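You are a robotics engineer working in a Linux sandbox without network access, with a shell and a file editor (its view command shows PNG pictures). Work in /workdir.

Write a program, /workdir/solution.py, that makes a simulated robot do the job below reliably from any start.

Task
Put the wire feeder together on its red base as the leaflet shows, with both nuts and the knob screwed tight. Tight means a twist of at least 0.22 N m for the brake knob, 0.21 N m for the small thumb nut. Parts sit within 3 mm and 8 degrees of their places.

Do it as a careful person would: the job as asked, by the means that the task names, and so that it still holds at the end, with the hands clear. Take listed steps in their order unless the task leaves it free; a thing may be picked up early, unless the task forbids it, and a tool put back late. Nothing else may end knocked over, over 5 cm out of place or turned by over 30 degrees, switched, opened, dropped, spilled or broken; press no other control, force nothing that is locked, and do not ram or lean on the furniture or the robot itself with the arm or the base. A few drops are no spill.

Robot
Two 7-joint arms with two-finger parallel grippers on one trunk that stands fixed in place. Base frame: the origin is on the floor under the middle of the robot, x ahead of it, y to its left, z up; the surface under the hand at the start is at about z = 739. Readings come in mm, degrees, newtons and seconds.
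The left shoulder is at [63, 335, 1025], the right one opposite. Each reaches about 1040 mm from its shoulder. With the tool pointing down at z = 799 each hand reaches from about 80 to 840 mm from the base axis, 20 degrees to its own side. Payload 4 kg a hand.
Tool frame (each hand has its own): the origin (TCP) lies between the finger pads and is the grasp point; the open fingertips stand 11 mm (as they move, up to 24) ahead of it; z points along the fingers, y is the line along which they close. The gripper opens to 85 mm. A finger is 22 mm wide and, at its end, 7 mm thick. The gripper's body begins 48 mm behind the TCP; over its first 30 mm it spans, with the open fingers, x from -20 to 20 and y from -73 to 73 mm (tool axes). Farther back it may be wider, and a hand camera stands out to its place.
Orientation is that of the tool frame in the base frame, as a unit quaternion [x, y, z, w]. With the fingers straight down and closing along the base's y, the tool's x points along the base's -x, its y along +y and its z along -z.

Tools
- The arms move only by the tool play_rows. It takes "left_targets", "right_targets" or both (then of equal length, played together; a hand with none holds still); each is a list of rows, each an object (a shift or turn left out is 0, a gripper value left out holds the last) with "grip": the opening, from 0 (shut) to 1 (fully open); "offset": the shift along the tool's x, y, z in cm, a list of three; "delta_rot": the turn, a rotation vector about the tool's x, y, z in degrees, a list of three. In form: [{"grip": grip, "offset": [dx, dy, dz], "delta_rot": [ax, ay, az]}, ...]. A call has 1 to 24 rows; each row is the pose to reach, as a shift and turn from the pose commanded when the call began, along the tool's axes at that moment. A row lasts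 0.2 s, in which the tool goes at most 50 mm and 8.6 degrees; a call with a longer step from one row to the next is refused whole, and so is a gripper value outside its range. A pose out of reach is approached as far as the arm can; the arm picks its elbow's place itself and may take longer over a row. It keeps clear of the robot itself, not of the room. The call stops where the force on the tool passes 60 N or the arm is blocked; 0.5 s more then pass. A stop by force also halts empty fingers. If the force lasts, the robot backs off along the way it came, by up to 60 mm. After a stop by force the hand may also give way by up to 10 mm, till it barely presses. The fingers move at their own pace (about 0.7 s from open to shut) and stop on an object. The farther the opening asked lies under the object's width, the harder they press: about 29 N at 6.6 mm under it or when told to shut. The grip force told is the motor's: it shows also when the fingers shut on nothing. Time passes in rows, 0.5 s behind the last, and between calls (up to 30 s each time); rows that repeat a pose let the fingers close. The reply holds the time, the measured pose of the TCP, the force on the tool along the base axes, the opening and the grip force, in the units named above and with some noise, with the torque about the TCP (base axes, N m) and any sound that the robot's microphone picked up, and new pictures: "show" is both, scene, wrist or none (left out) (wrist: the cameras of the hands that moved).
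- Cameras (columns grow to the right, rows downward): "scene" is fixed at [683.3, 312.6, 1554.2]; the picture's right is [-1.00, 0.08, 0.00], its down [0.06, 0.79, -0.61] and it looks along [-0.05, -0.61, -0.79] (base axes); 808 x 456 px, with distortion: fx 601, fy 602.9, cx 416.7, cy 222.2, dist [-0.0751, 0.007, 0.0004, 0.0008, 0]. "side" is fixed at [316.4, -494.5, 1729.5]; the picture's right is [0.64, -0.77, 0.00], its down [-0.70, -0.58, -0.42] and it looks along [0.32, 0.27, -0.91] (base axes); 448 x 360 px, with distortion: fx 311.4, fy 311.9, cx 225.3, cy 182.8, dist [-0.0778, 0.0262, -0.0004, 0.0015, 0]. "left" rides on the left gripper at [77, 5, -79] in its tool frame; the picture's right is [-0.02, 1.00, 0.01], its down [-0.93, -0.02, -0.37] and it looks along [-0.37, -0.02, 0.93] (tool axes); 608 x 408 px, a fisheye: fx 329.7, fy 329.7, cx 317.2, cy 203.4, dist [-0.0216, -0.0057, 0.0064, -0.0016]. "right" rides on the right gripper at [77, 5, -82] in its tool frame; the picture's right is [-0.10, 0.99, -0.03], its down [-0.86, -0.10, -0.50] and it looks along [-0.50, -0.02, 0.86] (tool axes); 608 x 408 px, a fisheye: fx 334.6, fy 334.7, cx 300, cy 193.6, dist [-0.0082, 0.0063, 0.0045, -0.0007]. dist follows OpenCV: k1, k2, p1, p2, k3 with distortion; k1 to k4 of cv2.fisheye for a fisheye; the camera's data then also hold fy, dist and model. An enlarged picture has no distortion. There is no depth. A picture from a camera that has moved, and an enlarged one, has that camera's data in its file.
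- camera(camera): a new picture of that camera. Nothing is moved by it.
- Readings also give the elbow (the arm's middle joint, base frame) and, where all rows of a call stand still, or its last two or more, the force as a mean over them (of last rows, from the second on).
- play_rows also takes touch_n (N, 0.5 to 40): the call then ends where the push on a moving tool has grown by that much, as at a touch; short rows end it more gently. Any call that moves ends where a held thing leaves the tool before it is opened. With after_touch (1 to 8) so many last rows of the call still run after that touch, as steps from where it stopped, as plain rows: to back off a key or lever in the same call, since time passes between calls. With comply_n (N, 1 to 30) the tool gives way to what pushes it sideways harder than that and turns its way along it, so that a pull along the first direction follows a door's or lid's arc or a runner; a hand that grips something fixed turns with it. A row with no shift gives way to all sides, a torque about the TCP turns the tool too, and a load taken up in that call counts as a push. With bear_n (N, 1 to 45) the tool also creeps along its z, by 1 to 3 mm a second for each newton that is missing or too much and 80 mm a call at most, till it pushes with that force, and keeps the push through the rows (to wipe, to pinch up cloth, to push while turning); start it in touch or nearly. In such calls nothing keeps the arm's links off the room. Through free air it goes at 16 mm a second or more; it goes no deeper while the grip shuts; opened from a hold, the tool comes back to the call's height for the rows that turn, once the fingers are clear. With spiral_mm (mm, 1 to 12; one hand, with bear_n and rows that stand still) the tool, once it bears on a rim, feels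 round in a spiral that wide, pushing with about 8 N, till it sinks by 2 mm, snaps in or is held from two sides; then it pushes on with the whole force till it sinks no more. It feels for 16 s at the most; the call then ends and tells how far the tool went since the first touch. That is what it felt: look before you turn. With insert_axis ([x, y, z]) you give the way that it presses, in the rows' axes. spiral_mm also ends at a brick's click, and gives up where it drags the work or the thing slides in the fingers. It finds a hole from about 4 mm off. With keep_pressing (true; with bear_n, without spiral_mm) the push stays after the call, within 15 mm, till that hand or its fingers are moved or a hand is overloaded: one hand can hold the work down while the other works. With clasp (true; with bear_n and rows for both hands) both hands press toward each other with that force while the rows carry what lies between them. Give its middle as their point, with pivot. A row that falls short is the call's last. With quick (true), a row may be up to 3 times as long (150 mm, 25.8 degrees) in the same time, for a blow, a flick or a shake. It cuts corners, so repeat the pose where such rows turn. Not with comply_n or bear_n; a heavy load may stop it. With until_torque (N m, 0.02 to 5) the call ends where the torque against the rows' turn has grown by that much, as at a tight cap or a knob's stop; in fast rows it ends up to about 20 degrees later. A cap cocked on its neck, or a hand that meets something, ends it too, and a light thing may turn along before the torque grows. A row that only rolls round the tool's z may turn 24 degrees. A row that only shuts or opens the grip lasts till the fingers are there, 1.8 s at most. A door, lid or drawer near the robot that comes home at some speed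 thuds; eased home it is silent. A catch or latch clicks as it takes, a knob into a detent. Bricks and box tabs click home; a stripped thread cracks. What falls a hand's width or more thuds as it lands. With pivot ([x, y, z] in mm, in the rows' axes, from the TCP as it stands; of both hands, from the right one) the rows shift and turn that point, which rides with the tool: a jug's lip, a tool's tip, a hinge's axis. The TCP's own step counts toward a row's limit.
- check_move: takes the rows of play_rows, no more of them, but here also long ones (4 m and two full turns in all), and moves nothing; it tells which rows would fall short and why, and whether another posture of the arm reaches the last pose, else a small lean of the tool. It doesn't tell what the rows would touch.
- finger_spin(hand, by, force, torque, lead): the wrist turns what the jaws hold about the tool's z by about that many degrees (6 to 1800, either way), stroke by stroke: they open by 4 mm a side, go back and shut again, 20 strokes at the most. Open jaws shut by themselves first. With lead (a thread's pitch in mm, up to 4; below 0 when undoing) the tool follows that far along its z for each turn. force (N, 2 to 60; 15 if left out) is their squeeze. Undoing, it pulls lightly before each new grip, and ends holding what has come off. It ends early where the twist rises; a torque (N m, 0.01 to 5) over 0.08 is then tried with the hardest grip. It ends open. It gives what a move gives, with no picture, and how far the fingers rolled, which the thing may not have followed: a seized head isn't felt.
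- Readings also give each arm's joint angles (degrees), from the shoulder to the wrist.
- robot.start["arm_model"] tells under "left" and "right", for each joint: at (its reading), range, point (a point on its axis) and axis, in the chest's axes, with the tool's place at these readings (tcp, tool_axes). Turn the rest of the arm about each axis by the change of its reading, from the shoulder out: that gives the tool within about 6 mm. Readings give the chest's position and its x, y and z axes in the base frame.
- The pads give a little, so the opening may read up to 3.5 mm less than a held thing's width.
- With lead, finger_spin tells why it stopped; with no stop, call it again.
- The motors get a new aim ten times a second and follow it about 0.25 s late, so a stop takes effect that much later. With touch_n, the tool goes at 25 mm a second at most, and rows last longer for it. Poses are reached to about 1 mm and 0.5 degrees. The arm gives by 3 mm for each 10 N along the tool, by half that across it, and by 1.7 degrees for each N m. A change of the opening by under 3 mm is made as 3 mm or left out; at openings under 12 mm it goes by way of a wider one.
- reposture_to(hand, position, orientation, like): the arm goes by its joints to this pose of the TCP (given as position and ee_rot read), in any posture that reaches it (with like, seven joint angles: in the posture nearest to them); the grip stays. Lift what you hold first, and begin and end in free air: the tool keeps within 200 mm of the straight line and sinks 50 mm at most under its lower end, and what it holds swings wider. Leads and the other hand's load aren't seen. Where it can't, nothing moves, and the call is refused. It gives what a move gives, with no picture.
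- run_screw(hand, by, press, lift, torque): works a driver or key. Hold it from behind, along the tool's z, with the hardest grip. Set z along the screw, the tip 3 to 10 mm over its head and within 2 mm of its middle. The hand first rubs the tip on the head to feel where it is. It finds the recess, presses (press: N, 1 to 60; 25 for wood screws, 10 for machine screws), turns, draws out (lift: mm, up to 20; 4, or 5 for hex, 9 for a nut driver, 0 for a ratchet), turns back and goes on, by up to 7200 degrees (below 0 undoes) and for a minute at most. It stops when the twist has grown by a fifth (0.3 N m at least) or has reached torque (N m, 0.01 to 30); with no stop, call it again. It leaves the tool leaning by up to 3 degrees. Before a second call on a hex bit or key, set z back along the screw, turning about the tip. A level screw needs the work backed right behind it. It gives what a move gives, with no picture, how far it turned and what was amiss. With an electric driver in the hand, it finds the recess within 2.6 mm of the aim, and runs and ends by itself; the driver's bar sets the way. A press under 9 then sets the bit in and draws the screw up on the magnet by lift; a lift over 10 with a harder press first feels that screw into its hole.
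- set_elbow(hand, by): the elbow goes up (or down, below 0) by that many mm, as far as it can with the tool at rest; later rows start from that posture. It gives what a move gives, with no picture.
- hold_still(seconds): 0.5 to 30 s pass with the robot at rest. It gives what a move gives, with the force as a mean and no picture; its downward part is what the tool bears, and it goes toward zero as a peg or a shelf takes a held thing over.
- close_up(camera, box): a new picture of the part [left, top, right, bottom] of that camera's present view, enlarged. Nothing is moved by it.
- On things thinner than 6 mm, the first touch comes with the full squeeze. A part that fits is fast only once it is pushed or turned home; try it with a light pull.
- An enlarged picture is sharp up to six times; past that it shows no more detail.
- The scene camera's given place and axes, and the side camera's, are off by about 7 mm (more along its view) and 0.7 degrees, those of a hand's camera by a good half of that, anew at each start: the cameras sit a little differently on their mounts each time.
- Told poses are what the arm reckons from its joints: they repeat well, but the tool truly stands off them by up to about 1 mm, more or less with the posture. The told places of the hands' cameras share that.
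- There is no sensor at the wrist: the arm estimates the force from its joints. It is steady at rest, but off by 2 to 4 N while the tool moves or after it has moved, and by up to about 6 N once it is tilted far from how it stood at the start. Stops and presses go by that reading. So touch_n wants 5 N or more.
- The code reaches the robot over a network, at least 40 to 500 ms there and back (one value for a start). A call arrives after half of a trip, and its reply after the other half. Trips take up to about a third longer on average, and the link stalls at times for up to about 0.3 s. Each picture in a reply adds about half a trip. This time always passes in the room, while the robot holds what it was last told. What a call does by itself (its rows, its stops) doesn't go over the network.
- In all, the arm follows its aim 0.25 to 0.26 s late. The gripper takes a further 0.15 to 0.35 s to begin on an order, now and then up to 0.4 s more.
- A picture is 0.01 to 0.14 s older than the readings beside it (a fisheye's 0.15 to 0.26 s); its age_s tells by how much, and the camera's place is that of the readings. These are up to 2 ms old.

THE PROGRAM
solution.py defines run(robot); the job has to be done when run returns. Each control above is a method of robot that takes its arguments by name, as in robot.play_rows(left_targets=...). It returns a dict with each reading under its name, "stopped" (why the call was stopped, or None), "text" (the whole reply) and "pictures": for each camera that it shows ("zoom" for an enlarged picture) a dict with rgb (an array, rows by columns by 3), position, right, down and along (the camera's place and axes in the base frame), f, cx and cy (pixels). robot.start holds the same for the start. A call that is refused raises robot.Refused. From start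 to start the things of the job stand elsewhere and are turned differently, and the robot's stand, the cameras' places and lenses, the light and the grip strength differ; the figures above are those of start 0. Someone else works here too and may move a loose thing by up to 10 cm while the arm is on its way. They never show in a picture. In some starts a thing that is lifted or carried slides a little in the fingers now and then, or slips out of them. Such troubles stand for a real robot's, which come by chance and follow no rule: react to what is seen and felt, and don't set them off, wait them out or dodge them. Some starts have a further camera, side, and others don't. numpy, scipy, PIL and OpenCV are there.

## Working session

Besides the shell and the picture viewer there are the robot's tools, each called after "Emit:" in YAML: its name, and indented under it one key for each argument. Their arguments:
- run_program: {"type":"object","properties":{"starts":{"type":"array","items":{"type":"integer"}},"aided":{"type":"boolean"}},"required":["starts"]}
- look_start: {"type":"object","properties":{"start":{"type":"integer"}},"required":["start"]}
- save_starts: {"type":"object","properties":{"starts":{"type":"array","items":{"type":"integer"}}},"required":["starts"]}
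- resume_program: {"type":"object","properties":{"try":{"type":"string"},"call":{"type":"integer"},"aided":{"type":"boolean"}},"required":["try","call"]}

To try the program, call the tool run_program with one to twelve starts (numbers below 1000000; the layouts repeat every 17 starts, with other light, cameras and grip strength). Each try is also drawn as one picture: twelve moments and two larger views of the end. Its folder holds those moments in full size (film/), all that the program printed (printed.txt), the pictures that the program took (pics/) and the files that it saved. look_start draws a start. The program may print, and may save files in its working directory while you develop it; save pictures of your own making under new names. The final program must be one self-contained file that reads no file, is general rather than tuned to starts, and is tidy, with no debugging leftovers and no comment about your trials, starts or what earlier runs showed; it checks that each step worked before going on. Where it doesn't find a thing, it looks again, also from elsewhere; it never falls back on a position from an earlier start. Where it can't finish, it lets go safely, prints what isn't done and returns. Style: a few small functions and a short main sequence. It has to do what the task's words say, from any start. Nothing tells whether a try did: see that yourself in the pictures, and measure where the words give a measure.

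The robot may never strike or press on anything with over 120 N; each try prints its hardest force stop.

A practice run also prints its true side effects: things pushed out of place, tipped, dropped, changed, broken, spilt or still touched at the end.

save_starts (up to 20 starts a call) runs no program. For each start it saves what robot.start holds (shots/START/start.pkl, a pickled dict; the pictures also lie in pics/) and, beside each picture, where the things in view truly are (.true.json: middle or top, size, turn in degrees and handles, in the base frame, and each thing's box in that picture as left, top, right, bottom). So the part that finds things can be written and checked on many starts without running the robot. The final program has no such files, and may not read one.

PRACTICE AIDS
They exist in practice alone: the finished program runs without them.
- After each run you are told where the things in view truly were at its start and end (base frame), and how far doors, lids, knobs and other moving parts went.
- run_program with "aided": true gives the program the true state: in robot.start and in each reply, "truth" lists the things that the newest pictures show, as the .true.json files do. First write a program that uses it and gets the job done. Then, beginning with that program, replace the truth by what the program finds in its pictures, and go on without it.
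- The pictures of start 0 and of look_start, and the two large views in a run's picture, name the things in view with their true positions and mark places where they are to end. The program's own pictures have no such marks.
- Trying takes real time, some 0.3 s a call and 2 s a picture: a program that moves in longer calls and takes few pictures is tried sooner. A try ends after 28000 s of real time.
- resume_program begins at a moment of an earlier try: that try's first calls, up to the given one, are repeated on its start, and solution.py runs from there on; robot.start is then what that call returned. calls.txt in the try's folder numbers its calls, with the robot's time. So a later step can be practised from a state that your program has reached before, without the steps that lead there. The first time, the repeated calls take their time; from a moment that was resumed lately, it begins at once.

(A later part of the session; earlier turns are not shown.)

```bash
cd /workdir && ls runs | tail -15 && wc -l src/*.py && cat dev/off.py | head -60 && cat dev/seq.py
```

```text
057_start133
058_start106
058_start114
059_start119
059_start120
059_start121
059_start122
059_start123
059_start141
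059_start142
059_start143
059_start144
059_start145
059_start146
059_start150
  101 src/10_geometry.py
  112 src/20_kit.py
  175 src/30_view.py
  188 src/40_hand.py
   75 src/50_base.py
   91 src/60_room.py
   81 src/70_parts.py
  207 src/80_bench.py
  240 src/90_planning.py
  237 src/92_handling.py
   58 src/99_main.py
 1565 total
import sys,glob,json,pickle,time; sys.path.insert(0,'/workdir/dev')
from sol import *; from mont import mont; from truth import truth
from PIL import Image
np.set_printoptions(suppress=True,linewidth=220,precision=2)
def pic(f):
    c=json.load(open(f[:-4]+'.json')); c['rgb']=np.array(Image.open(f).convert('RGB')); return c
class Fake:
    def __init__(s,n): s.start=pickle.load(open(f'/workdir/shots/{n}/start.pkl','rb'))
def bgr(a): return np.clip(a,0,255).astype(np.uint8)[...,::-1].copy()
def draw(v,T,solids,im=None,col=(255,255,0)):
    im=bgr(v.rgb*(0.6+0.4*v.clear[...,None])) if im is None else im
    for s in [s for s in solids if not turned_away(T,s,v.eye)]:
        for p in v.pixels(moved(T,v.outline(T,s)[0])): cv2.circle(im,(int(p[0]+.5),int(p[1]+.5)),1,col,-1)
    return im
def small(im,k): return cv2.resize(im,None,fx=k,fy=k,interpolation=cv2.INTER_AREA)
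class Run:
    def __init__(s,d):
        s.d=d; s.start=pickle.load(open(d+'/start.pkl','rb')); s.hand=Hand(s,'right'); s.files=sorted(glob.glob(d+'/pics/*zoom*.png'))
    def views(s,a=0,b=None): return [View(s.hand,pic(f)) for f in s.files[a:b]]
def rv(T): return Rotation.from_matrix(T[:3,:3]/norm(T[:3,0])).as_rotvec(degrees=True)
def load(s):
    r=Run(f'/workdir/data/{s}'); V=r.views(); base,r.hand.correction=pickle.load(open(r.d+'/cal.pkl','rb')); r.hand.doubt=0.7
    t=np.median([v.rgb[::8,::8] for v in V[14:19]],(0,1,2)); r.hand.tint=t/t.max()
    return r.hand,base,V
import sol,os
def bench_of(s,fresh=False):
    hand,base,V=load(s); b=Bench(hand); f=f'/workdir/data/bench{s}.pkl'
    if fresh or not os.path.exists(f):
        sol.scan_table=lambda *a:V[:14]; sol.find_base=lambda *a:0; sol.calibrate=lambda *a:base
        hand.park=lambda:0; hand.grip=lambda w:0
        b.survey(); d=dict(b.__dict__); d.pop('hand'); d.pop('views'); d['loose']=[(LEAFLET.index(p.kind),p.T) for p in b.loose]; pickle.dump(d,open(f,'wb'))
    b.__dict__.update(pickle.load(open(f,'rb'))); b.loose=[Part(LEAFLET[i],T) for i,T in b.loose]; hand.wall=b.walls[0]
    return b
def looks(d,why=None):
    r=Run(d); L=pickle.load(open(d+'/looks.pkl','rb')); out=[]
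    files=sorted(r.files,key=lambda f:int(os.path.basename(f).split('_')[0]))
    for i,(l,f) in enumerate(zip(L,files)):
        if why is None or l['why']==why or (not isinstance(why,str) and i in why):
            h=Hand(r,'right'); h.width,h.correction,h.tint,h.doubt=l['width'],l['correction'],l['tint'],l['doubt']
            mk=lambda q:Part(LEAFLET[q[0]],q[1].copy()) if q else None
            l=dict(l,i=i,view=View(h,pic(f)),hand=h,part=mk(l['part']),load=mk(l['load']),fitted=[mk(q) for q in l['fitted']],file=f); yield l
def surveys(d):
    """lists of look dicts, one per survey; all with the calibrated camera"""
    d=glob.glob('/workdir/runs/'+d.replace('s','_start'))[0]; L=pickle.load(open(d+'/looks.pkl','rb')); G=[]
    for i,l in enumerate(L):
        if l['why']=='scan_table':
            if i==0 or L[i-1]['why']!='scan_table' or len(G[-1])==14: G.append([])
            G[-1].append(i)
    for g in G:
        LL=list(looks(d,g))
        for l in LL: l['hand'].correction,l['hand'].tint=L[-1]['correction'],L[-1]['tint']; l['base']=l['base'] if l['base'] is not None else L[19]['base']
        yield LL
def state(d,call):
    """the bench as saved last before this call"""
    f=max((f for f in glob.glob(d+'/state*.pkl') if int(f.split('state')[-1][:-4])<=call),key=lambda f:int(f.split('state')[-1][:-4])); S=pickle.load(open(f,'rb'))
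    h=Hand.__new__(Hand); h.__dict__.update(S.pop('hand')); b=Bench(h); b.__dict__.update(S); b.loose,b.fitted=([Part(LEAFLET[i],T) for i,T in L] for L in (b.loose,b.fitted)); h.wall=b.walls[0]; h.senses=np.array([1,1,-1,1,-1,1,-1]); return b
import sys,glob
d=glob.glob('/workdir/runs/'+sys.argv[1].replace('s','_start'))[0]
z=0;out=[]
for l in open(d+'/calls.txt'):
    l=l.split(); n=l[3]
    if n=='close_up': z+=1
    out.append((int(l[0]),{'play_rows':'p','reposture_to':'R','hold_still':'','close_up':f'Z{z-1} ','set_elbow':'e'}[n]))
print(''.join(n if i%50 else f"[{i}]{n}" for i,n in out[int(sys.argv[2]):int(sys.argv[3])]))
```

```bash
cd /workdir && cat src/80_bench.py
```

```text
# ---------------------------------------------------------------- the work bench

CONVINCING, CERTAIN = 0.77, 0.85
DETOURS = [(0, 1100), (110, 1100), (110, 800), (110, 700), (160, 620), (160, 520), (240, 620), (330, 500)]


def lacks(parts, kind):
    return sum(part.kind is kind for part in parts) < len(kind.places)


def beside(parts, points):
    """The points that belong to none of these parts."""
    for part in parts:
        points = points[cKDTree(part.points).query(points)[0] > 12 + 0.15 * part.kind.half.max()]
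    return points


class Bench:
    """What is known of the base, of the parts and of all that is in the way."""

    def __init__(self, hand):
        self.hand, self.base, self.clutter = hand, None, None
        self.loose, self.fitted, self.false_leads, self.hold = [], [], [], None

    @property
    def seated(self):
        return [Part(part.kind, self.base @ part.T) for part in self.fitted]

    @property
    def holding(self):
        return self.hold is not None and 4 < self.hand.width < self.hold.opening - 2

    def off_plate(self, points, margin=0):
        return (abs(moved(inv(self.base), points)[..., :2]) > PLATE[-1, :2] + margin).any(-1)

    def survey(self, variant=0):
        """Looks over the whole table, and notes the base, the upright parts and all else that stands there."""
        self.retire()
        if not self.hold:
            self.hand.grip(FULLY_OPEN)
        self.views = scan_table(self.hand, variant)
        if self.base is None:
            self.base = calibrate(self.hand, find_base(self.views), self.views)
            self.table, self.scale = self.base[2, 3], norm(self.base[:3, 0])
            self.front = moved(self.base, PLATE)[:, 0].min()
            self.chart = Chart((*WORK_MIDDLE, self.table + 8), WORK_REACH, 1.5)
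        else:
            self.base = find_base_again(self.views, self.base)
        self.note_parts()
        points = beside(self.loose, relief(self.views, self.table))
        points = points[self.off_plate(points, 8)]
        self.walls = walls_in(points, self.table, self.base)
        self.hand.wall = self.walls[0]
        indoors = (points[:, :2] @ self.walls[:, :2].T + self.walls[:, 2] > 25).all(1)
        self.others = spanned(standing(points[indoors], self.table))

    def note_parts(self):
        """Notes the upright parts, and the places of edges that are neither theirs nor were there at first."""
        edges = norm(self.chart.edges(self.views), axis=0)
        self.loose = []
        self.adopt(self.sightings(blurred(edges, 4) - (0 if self.clutter is None else self.clutter)), 0.18, (5, 5, 20))
        rest = blurred(edges * ~self.chart.covered(self.loose + self.seated, self.views), 4)
        if self.clutter is None:
            self.clutter = 1.5 * cv2.dilate(rest, np.ones((5, 5))) + (edges == 0)
        self.strangers = self.chart.peaks(rest - self.clutter, 0.05)

    def resting(self, kind, face, xy, level):
        part = Part(kind, pose((*xy, level), scale=self.scale) @ face)
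        return Part(kind, lifted(part.T, level - part.bottom))

    def shapes(self, kind, face):
        """Scored shapes in the last survey that look like a part on that face."""
        for score, part in matches(self.views, self.resting(kind, face, WORK_MIDDLE, self.table), WORK_REACH, max(1, kind.half.max() / 30)):
            if self.off_plate(part.T[:3, 3]) and all(apart(part.T, T) > 15 for T in self.false_leads):
                yield score * colour_likeness(self.views, part) * 0.5 ** (apart(part.T, self.base) / 580) ** 6, part

    def sightings(self, novelty):
        """Scored upright parts of the kinds that are not yet all on the base."""
        for kind in LEAFLET:
            for score, part in self.shapes(kind, np.eye(4)) if lacks(self.fitted, kind) else ():
                yield score if novelty.T[tuple(self.chart.cells(part.points).T)].max() > 0.04 else score / 2, part

    def adopt(self, found, least, margin=0):
        """Notes the likeliest of these scored parts as loose, of each kind as many as are lacking."""
        for score, part in best_first(found):
            taken = any(other.encloses(part.T[:3, 3], margin) for other in self.loose)
            if score > least and lacks(self.fitted + self.loose, part.kind) and not taken:
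                self.loose.append(part)

    def hiding_places(self, kind, mishap):
        """Where a missing part may be, the likeliest first."""
        places = self.strangers + [(0.08, moved(self.base, (x, 0, 0))) for x in (-105, 0, 105)] + [(0.05, mishap)]
        places += [(score / 4, part.T[:3, 3]) for face in kind.faces for score, part in self.shapes(kind, face)
                   if not any(other.encloses(part.T[:3, 3], 12) for other in self.loose)]
        spots = []
        for _, place in best_first((weight - norm((place - mishap)[:2]) / 4000, place[:2]) for weight, place in places):
            if 280 < norm(place - self.hand.shoulder[:2]) < 1000 and place[0] > TRUNK_ROOM and all(norm(place - spot) > 35 for spot in spots):
                spots.append(place)
        return [np.r_[spot, self.table] for spot in spots[:8]]

    def look_round(self, spot, margin):
        """Close views of a spot, from all sides that the hand can get to."""
        hand, obstacles = self.hand, self.obstacles()
        for side, tilt in itertools.product((-120, 120, 0, -220, 220), (15, 40, -10, 60, -30)):
            T = hand.viewpoint(spot, 260, hand.outward(spot), tilt) @ pose((0, side, 0))
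            in_reach = T[0, 3] > TRUNK_ROOM and hand.posture(T) is not None
            if in_reach and obstacles.room(T, hand_points(FULLY_OPEN)) > 10 and self.way_to(T):
                self.travel(T)
                yield hand.look(spot, margin)

    def search(self, kind, spot):
        """Scored poses of a part that may lie or lean in any way near a spot."""
        size = norm(kind.half)
        views = list(itertools.islice(self.look_round(spot + (0, 0, 20), 70 + size), 5))
        across, upward = np.arange(-65, 65, size / 11), np.arange(3, 90, size / 11)
        centres = spot + np.stack(np.meshgrid(across, across, upward), -1).reshape(-1, 3)
        centres = centres[(centres[:, 2] < self.table + size) | (self.obstacles().distances(centres, size) < size)]
        for part in self.loose + self.seated:
            centres = centres[~part.encloses(centres, 0)]
        return [(support + 0.1 * colour_likeness(views, part) - 0.2 / len(views), part)
                for support, part in (locate(views, kind, centres, self.scale) if len(views) > 1 else ())
                if part.bottom > self.table - 4 and not any(other.encloses(part.T[:3, 3], 0) for other in self.loose + self.seated)]

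    def hunt(self, kind, mishap):
        """Seeks the parts that the survey lacks, since they may have fallen over or onto something."""
        found = []
        for spot in self.hiding_places(kind, mishap):
            if lacks(self.fitted + self.loose, kind):
                found += self.search(kind, spot)
                self.adopt(found, CERTAIN)
        self.adopt(found, CONVINCING)
        self.others = beside([part for _, part in found if part in self.loose], self.others)

    def look_closer(self, kind):
        """Views those parts from all round that touch something or have foiled the hand, for they may not lie flat."""
        for part in [part for part in self.loose if part.kind is kind]:
            foiled = sum(apart(T, part.T) < 50 for T in self.hand.tried) > 1
            if foiled or self.obstacles(without=part).distances(part.points, 4).min() < 3:
                self.loose.remove(part)
                self.loose.append(best_first([(CONVINCING, part)] + self.search(kind, np.r_[part.T[:2, 3], self.table]))[0][1])

    def inspect(self, part):
        """Takes a close look at a loose part and puts its pose right; True if it lay about as expected."""
        kind, view = part.kind, self.hand.look(part.points, 28)
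        guesses = [part] + [self.resting(kind, face, part.T[:2, 3], part.bottom) for face in kind.faces[int(part.upright):]]
        fits = [(best_fit(view, guess), guess is part or guess.way_up != 0) for guess in guesses]
        merit, seen = best_first((support + 0.1 * likely, fit) for (support, fit), likely in fits)[0]
        if merit < 0.6 or view.shows(view.pixels(seen.points)).mean() < 0.3:
            self.false_leads.append(part.T)
            raise Setback(f"the {kind.name} is not where it was seen")
        expected = apart(seen.T, part.T) < 6 and abs(seen.way_up) == abs(part.way_up)
        part.T = seen.T if kind.holes else band_up(view, seen)
        self.front = min(self.front, part.T[0, 3])
        return expected

    def check_base(self, seat):
        """Finds the base anew from where the hand is; False if it is not where it was."""
        view = self.hand.look(moved(self.base, (*seat[:2, 3], PLATE_TOP)), 150)
        for part in self.seated + ([Part(self.hold.load.kind, view.tool @ self.hold.load.T)] if self.hold else []):
            view.hide(part.T, part.kind.points, 1.5)
        base, support = fit_outlines([view], BASE_OUTLINES, lambda x: nudged(self.base, (x[0], x[1], 0), (0, 0, x[2])),
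                                     (2, 2, 1), (16, 8, 4, 3))
        if support[0] > 0.45:
            self.base = base
        return support[0] > 0.45

    def obstacles(self, without=None):
        parts = [part.points for part in self.loose + self.seated if part is not without]
        return Obstacles(np.concatenate([self.others, moved(self.base, BASE_POINTS)] + parts), self.walls, self.table)

    def retire(self):
        if self.base is None:
            self.hand.park()
        else:
            self.travel(self.hand.rest)

    def way_to(self, goal):
        """The poses of the most direct way on which the hand and its load clear everything; None if there is none."""
        hand, obstacles = self.hand, self.obstacles()
        shape = np.concatenate([hand_points(round(hand.width))] + ([self.hold.load.points] if self.hold else []))
        least = min(obstacles.room(hand.aim, shape), obstacles.room(goal, shape))
        needed = least - np.clip(least / 2, 0.5, 2)
        for straighten, (height, reach) in itertools.product((0, 0.5, 1), DETOURS):
            way, joints = [hand.aim], hand.joints
            for T in [hand.drawn_back(end, self.table + height, reach, straighten) for end in (hand.aim, goal)] + [goal]:
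                if np.allclose(T, way[-1]):
                    continue
                leg = hand.route(joints, T, lambda at: obstacles.room(at, shape) > needed)
                if leg is None:
                    break
                way, joints = way + leg, hand.posture(T)
            else:
                return way[1:]
        return None

    def travel(self, goal, opening=None):
        """Takes the hand to about `goal`."""
        hand = self.hand
        if opening is not None and abs(opening - hand.width) > 2:
            hand.grip(opening)
        way = [] if apart(hand.aim, goal) < 6 and abs(hand.aim - goal)[:3, :3].max() < 0.06 else self.way_to(goal)
        if way is None:
            raise Setback("there is no free way for the hand")
        for T in way:
            hand.swing_to(T)
```

```bash
cd /workdir && cat src/92_handling.py src/99_main.py
```

```text
# ---------------------------------------------------------------- handling the parts

STROKE = 120


def check_grip(bench):
    if not bench.holding:
        raise Setback(f"the {bench.hold.load.kind.name} is not in the fingers")


def check_width(bench):
    """Over a pin, fingers that have lost their part must not stay shut on the pin."""
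    hold = bench.hold
    if abs(bench.hand.width - hold.width) > 4:
        let_go(bench, hold.width + 7, over_base(bench, hold.load.kind))
        raise Setback(f"the {hold.load.kind.name} has slipped out of the fingers")


def check_load(bench):
    """Sees how far the part has slid in the fingers, and that it is still held straight."""
    hand, load = bench.hand, bench.hold.load
    view = hand.look(moved(hand.aim, load.points), 14)
    check_grip(bench)
    T, support = fit_outlines([view], load.kind.outlines, lambda x: view.tool @ nudged(load.T, (0, *x)), (0.3, 3), (32, 16, 8, 5))
    if support.mean() > 0.48:
        load.T = inv(view.tool) @ T
    if support.mean() <= 0.48 or abs(hand.width - bench.hold.width) > 4 or load.top < fingertip(hand.width) - 1.5:
        raise Setback(f"the {load.kind.name} lies badly in the fingers")


def reach_down(hand, part, hold):
    hand.glide_to(lifted(hold.T, part.top - part.bottom + 5), step=5, touch_n=12)
    if not hand.stopped:
        hand.glide_to(hold.T, step=4, rest=1, touch_n=12)
    if apart(hand.T, hold.T) > 2.5:
        raise Setback(f"the fingers met something over the {part.kind.name}")


def slide(hand, part, hold, goal):
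    hand.grip(0)
    reach_down(hand, part, hold)
    hand.glide_to(lifted(hold.T, -2), step=1, rest=2)
    hand.glide_to(lifted(hold.tool(goal.T), -2), step=3, rest=1, touch_n=12)
    part.T = nudged(part.T, (*(hand.aim - hold.T)[:2, 3], 0))
    hand.glide_to(lifted(hand.aim, HOVER), step=8)
    hand.tried.append(hold.T)


def take(bench, part, hold):
    hand = bench.hand
    reach_down(hand, part, hold)
    hand.grip(0)
    bench.loose.remove(part)
    bench.hold = hold
    if not bench.holding:
        let_go(bench, hold.opening, HOVER)
        raise Setback(f"the fingers did not get hold of the {part.kind.name}")
    hand.glide_to(lifted(hold.T, HOVER if part.bottom < bench.table + 2 else 1.5 * HOVER), step=5, touch_n=12)
    if hand.stopped:
        hand.grip(0)
        check_grip(bench)
        hand.glide_to(hold.T, step=4, touch_n=12)
        let_go(bench, hold.opening, HOVER)
        raise Setback(f"the {part.kind.name} is caught on something")
    check_grip(bench)


def let_go(bench, opening, rise):
    bench.hand.grip(opening)
    bench.hold = None
    bench.hand.glide_to(lifted(bench.hand.aim, rise), step=12)


def set_down(bench, placed):
    T = bench.hold.tool(placed.T)
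    bench.travel(lifted(T, HOVER))
    check_grip(bench)
    bench.hand.glide_to(lifted(T, 8), step=5, touch_n=12)
    bench.hand.glide_to(T, step=2, rest=1, touch_n=8)
    let_go(bench, bench.hand.width + 10, HOVER)
    placed.T = lifted(placed.T, bench.table - placed.bottom)
    bench.loose.append(placed)
    return placed


def fetch(bench, part, seat):
    """Gets the part into the hand so that it can go on its seat, by way of the table if need be."""
    settled = False
    for _ in range(14):
        hold, stopover = next_move(bench, part, seat)
        try:
            bench.travel(lifted(hold.T, HOVER), hold.opening)
            if not settled:
                settled = bench.inspect(part)
                continue
            if hold.width:
                take(bench, part, hold)
            else:
                slide(bench.hand, part, hold, stopover)
        except Setback:
            bench.hand.tried.append(hold.T)
            raise
        if stopover is None:
            return
        if bench.hold:
            part = set_down(bench, stopover)
        settled = False
    raise Setback(f"no good grip on the {part.kind.name}")


def hover_over(bench, seat):
    """Brings the held part over its seat, and returns the tool's pose for the seat itself."""
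    for _ in range(2):
        place = seating(bench, bench.hold, seat)
        if place is None:
            raise Setback("the seat is out of reach")
        bench.travel(lifted(bench.hold.tool(bench.base @ place), over_base(bench, bench.hold.load.kind)))
        check_grip(bench)
        if bench.check_base(seat):
            check_load(bench)
            return bench.hold.tool(bench.base @ place)
        bench.survey()
    raise Setback("the base is not where it was seen")


def put_on(bench, seat):
    """Lowers the held part to its seat, or to the start of its thread."""
    hand, kind = bench.hand, bench.hold.load.kind
    for _ in range(2):
        T = hover_over(bench, seat)
        hand.glide_to(lifted(T, (kind.mouth - kind.seat) * bench.scale + 4), step=8, rest=4)
        check_grip(bench)
        for _ in range(8):
            before = hand.T[2, 3]
            hand.level_to(T[2, 3] - 1.2, step=1.2, rest=2, touch_n=7)
            check_width(bench)
            if hand.T[2, 3] < T[2, 3] + kind.ride * bench.scale:
                return
            if hand.T[2, 3] > before - 1 and not hand.feel_for_hole():
                break
        check_width(bench)
        hand.level_to(T[2, 3] + over_base(bench, kind), step=5)
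    raise Setback(f"the {kind.name} does not go on")


def grip_on_pin(bench, hold, T):
    """Takes a part that is on its pin, in line with the tool pose T, at full depth and with the hardest grip."""
    hand, kind = bench.hand, hold.load.kind
    level = bench.table + kind.seat * bench.scale + kind.toe + fingertip(hold.width)
    hand.glide_to(lifted(T, level - T[2, 3]), step=4, rest=1, touch_n=12)
    hand.grip(0)
    bench.hold = hold
    check_width(bench)


def take_again(bench, hold, seat):
    """Grips a part anew that has slipped out and is left on its own pin; False if that is not so."""
    hand, kind = bench.hand, hold.load.kind
    fall = (bench.base @ seat - hand.aim @ hold.load.T)[:3, 3]
    if bench.holding or norm(fall[:2]) > 5:
        return False
    let_go(bench, hold.width + 7, over_base(bench, kind) + fall[2])
    if not any(sits(bench, kind, lifted(seat, rise)) for rise in np.arange(0, kind.ride, 3.5)):
        return False
    hand.glide_to(nudged(hand.aim, fall * (1, 1, 0)))
    grip_on_pin(bench, hold, hand.aim)
    hold.load.T = inv(hand.aim) @ bench.base @ seat
    return True


def rolling(angle, rows, sink=0.0):
    return [{"offset": [0, 0, round(sink * k / rows / 10, 2)], "delta_rot": [0, 0, round(angle * k / rows, 1)]}
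            for k in range(1, rows + 1)]


def regrip(bench, start):
    """Opens the fingers, rolls them back to where the strokes start, and grips anew."""
    hand = bench.hand
    hand.play([{"grip": (bench.hold.width + 8) / FULLY_OPEN}] + rolling(way_between(hand.aim, start)[1][2], 7))
    hand.keep_elbow_in()
    grip_on_pin(bench, bench.hold, start)


def tighten(bench, start):
    """True once the nut or knob has stood the asked twist again and again."""
    hand, firm = bench.hand, 0
    for _ in range(24):
        hand.play(rolling(STROKE, 20), until_torque=bench.hold.load.kind.twist)
        firm += hand.stopped is not None
        if firm == 5:
            return True
        regrip(bench, start)
    return False


def turn_home(bench, seat):
    """Turns the held part down its thread, or over a step of its pin, if it needs that; False if it does not get tight."""
    hand, kind, start = bench.hand, bench.hold.load.kind, bench.hand.aim
    rise = (start - bench.hold.tool(bench.base @ seat))[2, 3]
    for stroke in range(kind.turns * 360 // STROKE):
        hand.play(rolling(STROKE, 6, kind.pitch * STROKE / 360 if kind.pitch or stroke else rise))
        regrip(bench, start)
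    return not kind.twist or tighten(bench, start)


def sits(bench, kind, seat):
    """Whether a part that was let go is seen down on its seat."""
    bench.check_base(seat)
    part = Part(kind, bench.base @ seat)
    view = bench.hand.look(part.points, 18)
    T, support = fit_outlines([view], kind.outlines, lambda x: lifted(part.T, x[0]), (3,), (24, 12, 6))
    return support.max() + colour_likeness([view], part) > 0.8 and apart(T, part.T) < 3


def fit_part(bench, kind, place):
    """Puts one part on the base; False if it was screwed on but can't be shown to be home and tight."""
    parts = [part for part in bench.loose if part.kind is kind]
    if not parts:
        raise Setback(f"no {kind.name} is in sight")
    seat = pose((*place, kind.seat + kind.half[2]))
    fetch(bench, min(parts, key=lambda part: (bench.off_plate(part.points).all(), norm(part.T[:3, 3] - bench.hand.shoulder))), seat)
    hold = bench.hold
    try:
        put_on(bench, seat)
        tight = turn_home(bench, seat)
    except Setback:
        if not take_again(bench, hold, seat):
            raise
        tight = turn_home(bench, seat)
    let_go(bench, bench.hand.width + 7, over_base(bench, kind))
    seated = sits(bench, kind, seat)
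    if not seated and not kind.pitch:
        raise Setback(f"the {kind.name} is not seen on its seat")
    bench.fitted.append(Part(kind, seat))
    return tight and seated


# ---------------------------------------------------------------- the job

ATTEMPTS = 10


def free_hand(bench):
    """Draws the hand up after a setback; what it still holds is set down on the table."""
    hand = bench.hand
    hand.keep_elbow_in()
    hand.level_to(max(hand.aim[2, 3], TABLE_GUESS + 120), step=5, rest=2, touch_n=15)
    if not bench.holding:
        bench.hold = None
    elif placed := next(set_downs(bench, bench.obstacles(), bench.hold), None):
        set_down(bench, placed)
    else:
        raise Setback("there is no room to set it down")


def persist(bench, kind, place):
    """One step of the leaflet, begun anew with a fresh look after each setback."""
    for attempt in range(ATTEMPTS):
        try:
            if attempt or bench.base is None:
                mishap = bench.hand.T[:3, 3]
                free_hand(bench)
                bench.survey(variant=attempt // 2)
                bench.look_closer(kind)
                if lacks(bench.loose + bench.fitted, kind):
                    bench.hunt(kind, mishap)
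            return fit_part(bench, kind, place)
        except Setback as setback:
            print(f"Setback: {setback}.")
    raise Setback(f"the {kind.name} could not be fitted")


def withdraw(bench):
    hand = bench.hand
    with contextlib.suppress(Setback):
        free_hand(bench)
    if bench.holding:
        hand.level_to(TABLE_GUESS, step=5, touch_n=8)
        let_go(bench, hand.width + 10, 2 * HOVER)
    with contextlib.suppress(Setback):
        bench.retire()


def run(robot):
    bench = Bench(Hand(robot, "right"))
    not_done = [(kind, place) for kind in LEAFLET for place in kind.places]
    try:
        Hand(robot, "left").park()
        for step in list(not_done):
            if persist(bench, *step):
                not_done.remove(step)
    except Setback as setback:
        print(f"Giving up: {setback}.")
    withdraw(bench)
    print("Not done: " + ", ".join(kind.name for kind, _ in not_done) if not_done else "The feeder is put together and tight.")
```

```bash
cd /workdir && cat src/30_view.py src/50_base.py src/70_parts.py
```

```text
# ---------------------------------------------------------------- pictures

def camera_pose(picture):
    T = pose(picture["position"])
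    T[:3, :3] = Rotation.from_matrix(np.c_[picture["right"], picture["down"], picture["along"]]).as_matrix()
    return T


def warped(image, H, size):
    return cv2.warpPerspective(image, H, size, flags=cv2.WARP_INVERSE_MAP | cv2.INTER_LINEAR, borderMode=cv2.BORDER_REPLICATE)


def blurred(image, sigma):
    return cv2.GaussianBlur(image, (0, 0), sigma)


def edge_directions(shade):
    """The doubled direction of the edges as a vector, of length near 1 on the crest of a clear edge."""
    gx, gy = (cv2.Sobel(shade, cv2.CV_32F, *order, scale=1 / 8) for order in ((1, 0), (0, 1)))
    power = gx * gx + gy * gy
    return np.array([gx * gx - gy * gy, 2 * gx * gy]) / (cv2.dilate(power, np.ones((5, 5))) + 0.022 ** 2)


def turned_away(T, solid, eye):
    """Whether the solid is a mere rim, on a face that the eye doesn't see."""
    return np.ptp(solid[:, 2]) == 0 and unit(moved(inv(T), eye) - solid[0])[2] * np.sign(solid[0, 2]) < 0.3


def redness(rgb):
    return (rgb[..., 0] - rgb[..., 1]) / (rgb[..., 0] + rgb[..., 1] + 20)


class View:
    """An enlarged picture of a hand's camera."""

    def __init__(self, hand, picture):
        self.hand, self.told = hand, camera_pose(picture)
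        self.rgb = blurred(picture["rgb"].astype(np.float32), 0.7)
        self.shade = np.log(self.rgb.min(2) + 25)
        self.brightness = np.median(self.rgb[::8, ::8].max(2))
        self.K = np.array([[picture["f"], 0, picture["cx"]], [0, picture["f"], picture["cy"]], [0, 0, 1]])
        self.tool = self.told @ inv(hand.mount)
        self.clear = np.zeros(self.rgb.shape[:2], np.uint8)
        self.clear[4:-4, 4:-4] = 1
        for solid in finger_blocks(hand.width):
            self.hide(self.tool, solid, hand.doubt)

    @property
    def T(self):
        return self.told @ self.hand.correction

    @property
    def eye(self):
        return self.T[:3, 3]

    def pixels(self, points):
        p = moved(inv(self.T), points) @ self.K.T
        return p[..., :2] / np.maximum(p[..., 2:], 1)

    def from_plane(self, z):
        """The homography from (x, y) at height z to pixels."""
        P = self.K @ inv(self.T)[:3]
        return np.c_[P[:, :2], P[:, 2] * z + P[:, 3]]

    def colours(self, uv):
        return cv2.remap(self.rgb, uv.astype(np.float32), None, cv2.INTER_LINEAR, borderMode=cv2.BORDER_REPLICATE)

    def tones(self, points):
        """The colours at these points, as shares of the table's."""
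        return (np.minimum(self.colours(self.pixels(points)[None])[0] / self.hand.tint, 255) + 10) / (self.brightness + 10)

    def hide(self, T, solid, margin):
        corners = self.pixels(moved(T, solid + margin * np.sign(solid - solid.mean(0))))
        cv2.fillConvexPoly(self.clear, cv2.convexHull(corners.clip(-3e4, 3e4).astype(np.int32)), 0)

    def shows(self, uv):
        u, v = uv.clip(0, np.array(self.clear.shape[::-1]) - 1).astype(int).T
        return self.clear[v, u] > 0

    def outline(self, T, solid):
        """Points of a convex solid along its outline, with the outline's outward normals in the picture."""
        uv = self.pixels(moved(T, solid))
        i = cv2.convexHull(uv.astype(np.float32), returnPoints=False)[:, 0]
        j = np.roll(i, -1)
        side = uv[j] - uv[i]
        length = norm(side, axis=1) + 1e-9
        ends = np.cumsum(length)
        way = np.linspace(0, ends[-1], int(np.clip(ends[-1] / 5, 24, 240)), endpoint=False)
        k = np.searchsorted(ends, way, side="right")
        rest = ((ends[k] - way) / length[k])[:, None]
        points = solid[i[k]] * rest + solid[j[k]] * (1 - rest)
        seen = self.shows(self.pixels(moved(T, points)))
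        return points[seen], (np.c_[side[k, 1], -side[k, 0]] / length[k, None])[seen]

    def edges(self, uv, normals, reach, red_inside):
        """How far along each normal the best edge lies (NaN: none); red_inside is 1, -1, or 0 for any edge."""
        t = np.arange(-reach - 3, reach + 4)
        rgb = self.colours(uv[:, None] + normals[:, None] * t[:, None])
        slope = norm(rgb[:, 3:-1] - rgb[:, 1:-3], axis=2)
        before, here, after = slope[:, :-2], slope[:, 1:-1], slope[:, 2:]
        merit = np.sqrt(here)
        if red_inside:
            merit = red_inside * (redness(rgb[:, 1:-5]) - redness(rgb[:, 5:-1])) - 0.1
        merit = merit * (here >= np.maximum(before, after)) * (here > 6) * np.exp(-0.5 * (t[3:-3] / reach) ** 2)
        exact = t[3:-3] + 0.5 * (before - after) / np.minimum(before - 2 * here + after, -1e-6)
        return np.where(merit.max(1) > 0, exact[np.arange(len(uv)), merit.argmax(1)], np.nan)


class Chart:
    """A level square round a point, cut into cells, onto which pictures are laid."""

    def __init__(self, middle, reach, cell):
        self.corner, self.cell, self.size = np.subtract(middle, (reach, reach, 0)), cell, (round(2 * reach / cell),) * 2

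    def cells(self, points):
        return np.round((points - self.corner)[..., :2] / self.cell).clip(0, self.size[0] - 1).astype(np.int32)

    def cast(self, points, eye):
        """Where the eye sees these points on the chart's level."""
        return eye + (points - eye) * (self.corner[2] - eye[2]) / (points[..., 2:] - eye[2])

    def laid(self, view, image):
        x, y, z = self.corner
        return warped(image, view.from_plane(z) @ [[self.cell, 0, x], [0, self.cell, y], [0, 0, 1]], self.size)

    def edges(self, views):
        """The directions of the edges on which the views agree."""
        shown = [self.laid(view, view.clear) for view in views]
        total = sum(valid * edge_directions(self.laid(view, view.shade)) for view, valid in zip(views, shown))
        return total / np.maximum(sum(shown), min(len(views), 3))

    def covered(self, parts, views):
        """The cells that these parts cover in any of the views, or nearly so."""
        mask = np.zeros(self.size, np.uint8)
        for part, view in itertools.product(parts, views):
            if view.shows(view.pixels(part.T[:3, 3])):
                cv2.fillConvexPoly(mask, cv2.convexHull(self.cells(self.cast(part.points, view.eye))), 1)
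        return cv2.dilate(mask, np.ones((7, 7))) > 0

    def peaks(self, image, least):
        """The heights and places of the image's peaks, the highest first."""
        cells = np.argwhere((image > least) & (image == cv2.dilate(image, np.ones((21, 21)))))
        return best_first((image[v, u], self.corner + (u * self.cell, v * self.cell, 0)) for v, u in cells)[:60]


def fit_outlines(views, outlines, place, slack, reaches):
    """Adjusts the parameters of place(x) till the outlines lie on edges in all views.

    `slack` is how far each parameter may be expected to go from zero.
    Returns the pose and the share of each outline in sight that lies on an edge.
    """
    x, slack = np.zeros(len(slack)), np.array(slack, float)

    def misses(x):
        T = place(x)
        return [((view.pixels(moved(T, points)) - found) * normals).sum(1) for view, points, normals, found, _ in pairs]

    for reach in reaches:
        T, pairs = place(x), []
        for view, (number, (solid, red_inside)) in itertools.product(views, enumerate(outlines)):
            if turned_away(T, solid, view.eye):
                continue
            points, normals = view.outline(T, solid)
            uv = view.pixels(moved(T, points))
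            if len(uv) and np.ptp(uv, axis=0).max() > reach:
                found = uv + normals * view.edges(uv, normals, reach, red_inside)[:, None]
                pairs.append((view, points, normals, found, number))
        x = least_squares(lambda x: np.nan_to_num(np.concatenate(misses(x) + [x / slack])), x,
                          loss="cauchy", f_scale=reach / 5, x_scale=slack, max_nfev=15).x
    hits = {0: []}
    for pair, miss in zip(pairs, misses(x)):
        hits.setdefault(pair[-1], []).extend(abs(miss) < 0.6 * reaches[-1])
    return place(x), np.array([np.mean(on_edge + [0.5]) for on_edge in hits.values()])


# ---------------------------------------------------------------- finding the base

WORK_MIDDLE, WORK_REACH = (650, -160), 650


def scan_table(hand, variant):
    """Overlapping pictures of the whole work area; each variant takes them from other places."""
    views, columns = [], list(enumerate(np.linspace(-1, 1, 7)))
    for x_eye, x_target, row in ((400, 500, columns), (540, 820, columns[::-1])):
        for number, across in row:
            stagger = 35 * (-1) ** (number + variant)
            eye = np.array([x_eye + stagger, -10 + 230 * across, TABLE_GUESS + 450 + 30 * (variant % 3)])
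            target = np.array([x_target, -130 + 470 * across, TABLE_GUESS])
            sight = target - eye
            tilt = 12 + math.degrees(math.acos(-unit(sight)[2]))
            T = hand.viewpoint(target, norm(sight), bearing(sight), tilt)
            if hand.posture(T) is not None:
                hand.swing_to(T)
                views.append(hand.look(target, 0.55 * norm(sight)))
    return views


def spot_base(views):
    """The place, direction (but for a half turn) and rough scale of the long red plate."""
    chart, votes, found = Chart((*WORK_MIDDLE, TABLE_GUESS + PLATE_TOP), WORK_REACH, 3), 0, []
    for view in views:
        red, valid = redness(chart.laid(view, view.rgb)), chart.laid(view, view.clear) > 0
        votes = votes + valid * np.sign(red - np.median(red[valid]) - 0.16)
    around = chart.cell * np.stack(np.meshgrid(range(-60, 61), range(-60, 61), 0), -1)[:, :, 0]
    for turn, scale in itertools.product(range(0, 180, 2), (0.93, 0.98, 1.03, 1.08)):
        T = pose(turn=(0, 0, turn), scale=scale)
        outside = (abs(moved(inv(T), around)) - PLATE[-1])[..., :2].max(-1)
        plate, rim = outside < 0, abs(outside - 10) < 10
        likeness = cv2.filter2D(np.float32(votes > 0), -1, plate / plate.sum() - rim / rim.sum())
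        found += [(score, nudged(T, (*at[:2], TABLE_GUESS))) for score, at in chart.peaks(likeness, 0.35)]
    if not found:
        raise Setback("the red base is not in sight")
    return best_first(found)[0][1]


def find_base(views):
    guess = spot_base(views)
    fits = [fit_outlines(views, BASE_OUTLINES, lambda x: nudged(guess, x[:3], (0, 0, flip + x[3]), 1 + x[4]),
                         (10, 10, 10, 5, 0.05), (20, 12, 8)) for flip in (0, 180)]
    return max(fits, key=lambda fit: fit[1].sum())[0]


def find_base_again(views, base):
    seen = spot_base(views)
    turn = (bearing(seen[:, 0]) - bearing(base[:, 0]) + 90) % 180 - 90
    guess = nudged(base, (*(seen - base)[:2, 3], 0), (0, 0, turn))
    return fit_outlines(views, BASE_OUTLINES, lambda x: nudged(guess, (x[0], x[1], 0), (0, 0, x[2])), (10, 10, 5), (20, 10, 5))[0]


def calibrate(hand, base, far_views):
    """Looks at the base from all sides, and finds how the camera truly sits and where the base is."""
    middle, views = moved(base, (0, 0, PLATE_TOP)), list(far_views)
    for distance, turn, tilt in ((240, 135, 0), (310, 45, 0), (240, -45, 0), (260, -80, 45), (310, -135, 0)):
        T = hand.drawn_back(hand.viewpoint(middle, distance, hand.outward(middle) + turn, tilt), 0, 660, 0)
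        if hand.posture(T) is not None:
            hand.swing_to(T)
            views.append(hand.look(middle, 160))

    def place(x):
        hand.correction = pose(x[5:8], x[8:])
        return nudged(base, x[:3], (0, 0, x[3]), 1 + x[4])

    base, support = fit_outlines(views, BASE_OUTLINES, place, (10, 10, 10, 5, 0.05, 5, 5, 5, 1, 1, 1), (24, 14, 8, 4, 3))
    if support.mean() < 0.5:
        raise Setback("the pictures of the base do not agree")
    table = np.median([view.rgb[::8, ::8] for view in views[len(far_views):]], (0, 1, 2))
    hand.doubt, hand.tint = 0.7, table / table.max()
    return base


# ---------------------------------------------------------------- finding the parts

def agreement(chart, edges, part, eye):
    """For each cell of the chart, how well the edges suit the part's outlines if the eye sees its middle there."""
    solids = [solid for solid, _ in part.kind.outlines if not turned_away(part.T, solid, eye)]
    shadows = [(chart.cast(moved(part.T, solid), eye) - chart.cast(part.T[:3, 3], eye))[:, :2] / chart.cell for solid in solids]
    reach, weights, stencil = int(abs(shadows[0]).max()) + 4, [1.0] + [0.35] * (len(solids) - 1), 0
    for weight, shadow in zip(weights, shadows):
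        image = np.zeros((8 * reach + 4,) * 2, np.float32)
        cv2.fillConvexPoly(image, cv2.convexHull((4 * (shadow + reach) + 2).astype(np.int32)), 1.0)
        outline = edge_directions(cv2.resize(image, None, fx=0.25, fy=0.25, interpolation=cv2.INTER_AREA))
        stencil = stencil + weight / sum(weights) * outline / norm(outline, axis=0).sum()
    return sum(cv2.filter2D(layer, -1, kernel) for layer, kernel in zip(edges, stencil))


def hues(views, points):
    """The warmth, greenness and brightness at these points against the table's, as logarithms."""
    shown = [view for view in views if view.shows(view.pixels(points)).mean() > 0.5] or views
    red, green, blue = np.log(np.median([view.tones(points) for view in shown], 0)).T
    return np.c_[red - blue, green - (red + blue) / 2, np.max([red, green, blue], 0).clip(max=0.4)]


def colour_likeness(views, part):
    """Near 1 if the colour is right and no leaves grow from the thing, as from a hub of the other kit."""
    face = moved(part.T, 0.72 * part.kind.points)
    if part.upright:
        face[:, 2] = part.top
    miss = (np.median(hues(views, face), 0) - part.kind.colour) / (0.25 + 0.35 * abs(part.kind.colour[0]), 0.3, 0.6)
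    leaves = hues(views, part.T[:3, 3] + lathe((24, 0)))[:, 1] > 0.4
    return math.exp(-(miss ** 4).sum()) * (not (leaves & np.roll(leaves, 24)).any())


def matches(views, sample, reach, cell):
    """Scored sightings of the sample's shape within `reach` of it, on the same face and level; the best first."""
    kind, middle = sample.kind, sample.T[:3, 3]
    chart = Chart((*middle[:2], middle[2] if kind.round and not sample.way_up else sample.top - 0.5), reach, cell)
    edges, eye = chart.edges(views), views[0].eye if len(views) == 1 else middle + (0, 0, 1e6)
    best, turns = np.zeros((2, *chart.size), np.float32)
    for turn in np.arange(0, sample.period or 1, math.degrees(2.2 * cell / kind.half.max())):
        score = agreement(chart, edges, Part(kind, nudged(sample.T, turn=(0, 0, turn))), eye)
        turns[score > best], best = turn, np.maximum(best, score)
    return [(score, Part(kind, nudged(sample.T, at - chart.cast(middle, eye), (0, 0, turns.T[tuple(chart.cells(at))]))))
            for score, at in chart.peaks(best, 0.15)]


def best_fit(view, guess):
    """How well a close view bears out that a part lies about as guessed, and its pose put right."""
    size, found = guess.kind.half.max(), []
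    near = [part for _, part in matches([view], guess, 1.5 * size + 25, max(0.4, size / 50)) if apart(part.T, guess.T) < 14]
    for part, turn in itertools.product([guess] + near[:3], range(0, guess.period or 1, 180)):
        T, support = fit_outlines([view], part.kind.outlines, lambda x: nudged(part.T, (*x[:2], 0), (0, 0, turn + x[2])),
                                  (2, 2, 3), (16, 10, 6, 4))
        found.append((support.mean(), Part(part.kind, T)))
    return best_first(found)[0]


def locate(views, kind, centres, scale):
    """Scored poses of a part that may lie or lean in any way, with its middle at one of the centres."""
    middle, size, random = np.median(centres, 0), norm(kind.half), np.random.default_rng(0)
    chart, rough = Chart(middle, 100 + size, size / 18), []
    sights = [(view.eye, chart.edges([view]), chart.cells(chart.cast(centres, view.eye)) @ (1, chart.size[0])) for view in views]
    for face, spread in itertools.product(kind.faces, (1, 12, 25)):
        for turn in np.arange(0, Part(kind, face).period or 4 * spread, 3):
            part = Part(kind, pose(middle, (0, 0, turn), scale) @ pose(turn=(*random.normal(0, spread, 2), 0)) @ face)
            scores = sum(agreement(chart, edges, part, eye).take(cells) for eye, edges, cells in sights)
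            rough.append((scores.max(), nudged(part.T, centres[scores.argmax()] - middle)))
    for _, guess in best_first(rough)[:24]:
        T, support = fit_outlines(views, kind.outlines, lambda x: nudged(guess, x[:3], x[3:]),
                                  (5, 5, 5, 15, 15, 15), (round(6 + size / 4), 8, 5, 3))
        yield support.mean(), Part(kind, T)


def band_up(view, guide):
    """The pose of a wire guide with its z toward the end that has the green band."""
    girth = guide.kind.points[abs(guide.kind.points[:, 2]) < 1]
    facing = girth[np.argsort(norm(moved(guide.T, girth) - view.eye, axis=1))[:5]]
    heights = np.outer((1, -1), GREEN_BAND + np.arange(-3, 4)).ravel()
    greenest = max(heights, key=lambda z: np.median(hues([view], moved(guide.T, facing + (0, 0, z)))[:, 1]))
    return guide.T @ pose(turn=(180 * (greenest < 0), 0, 0))
```

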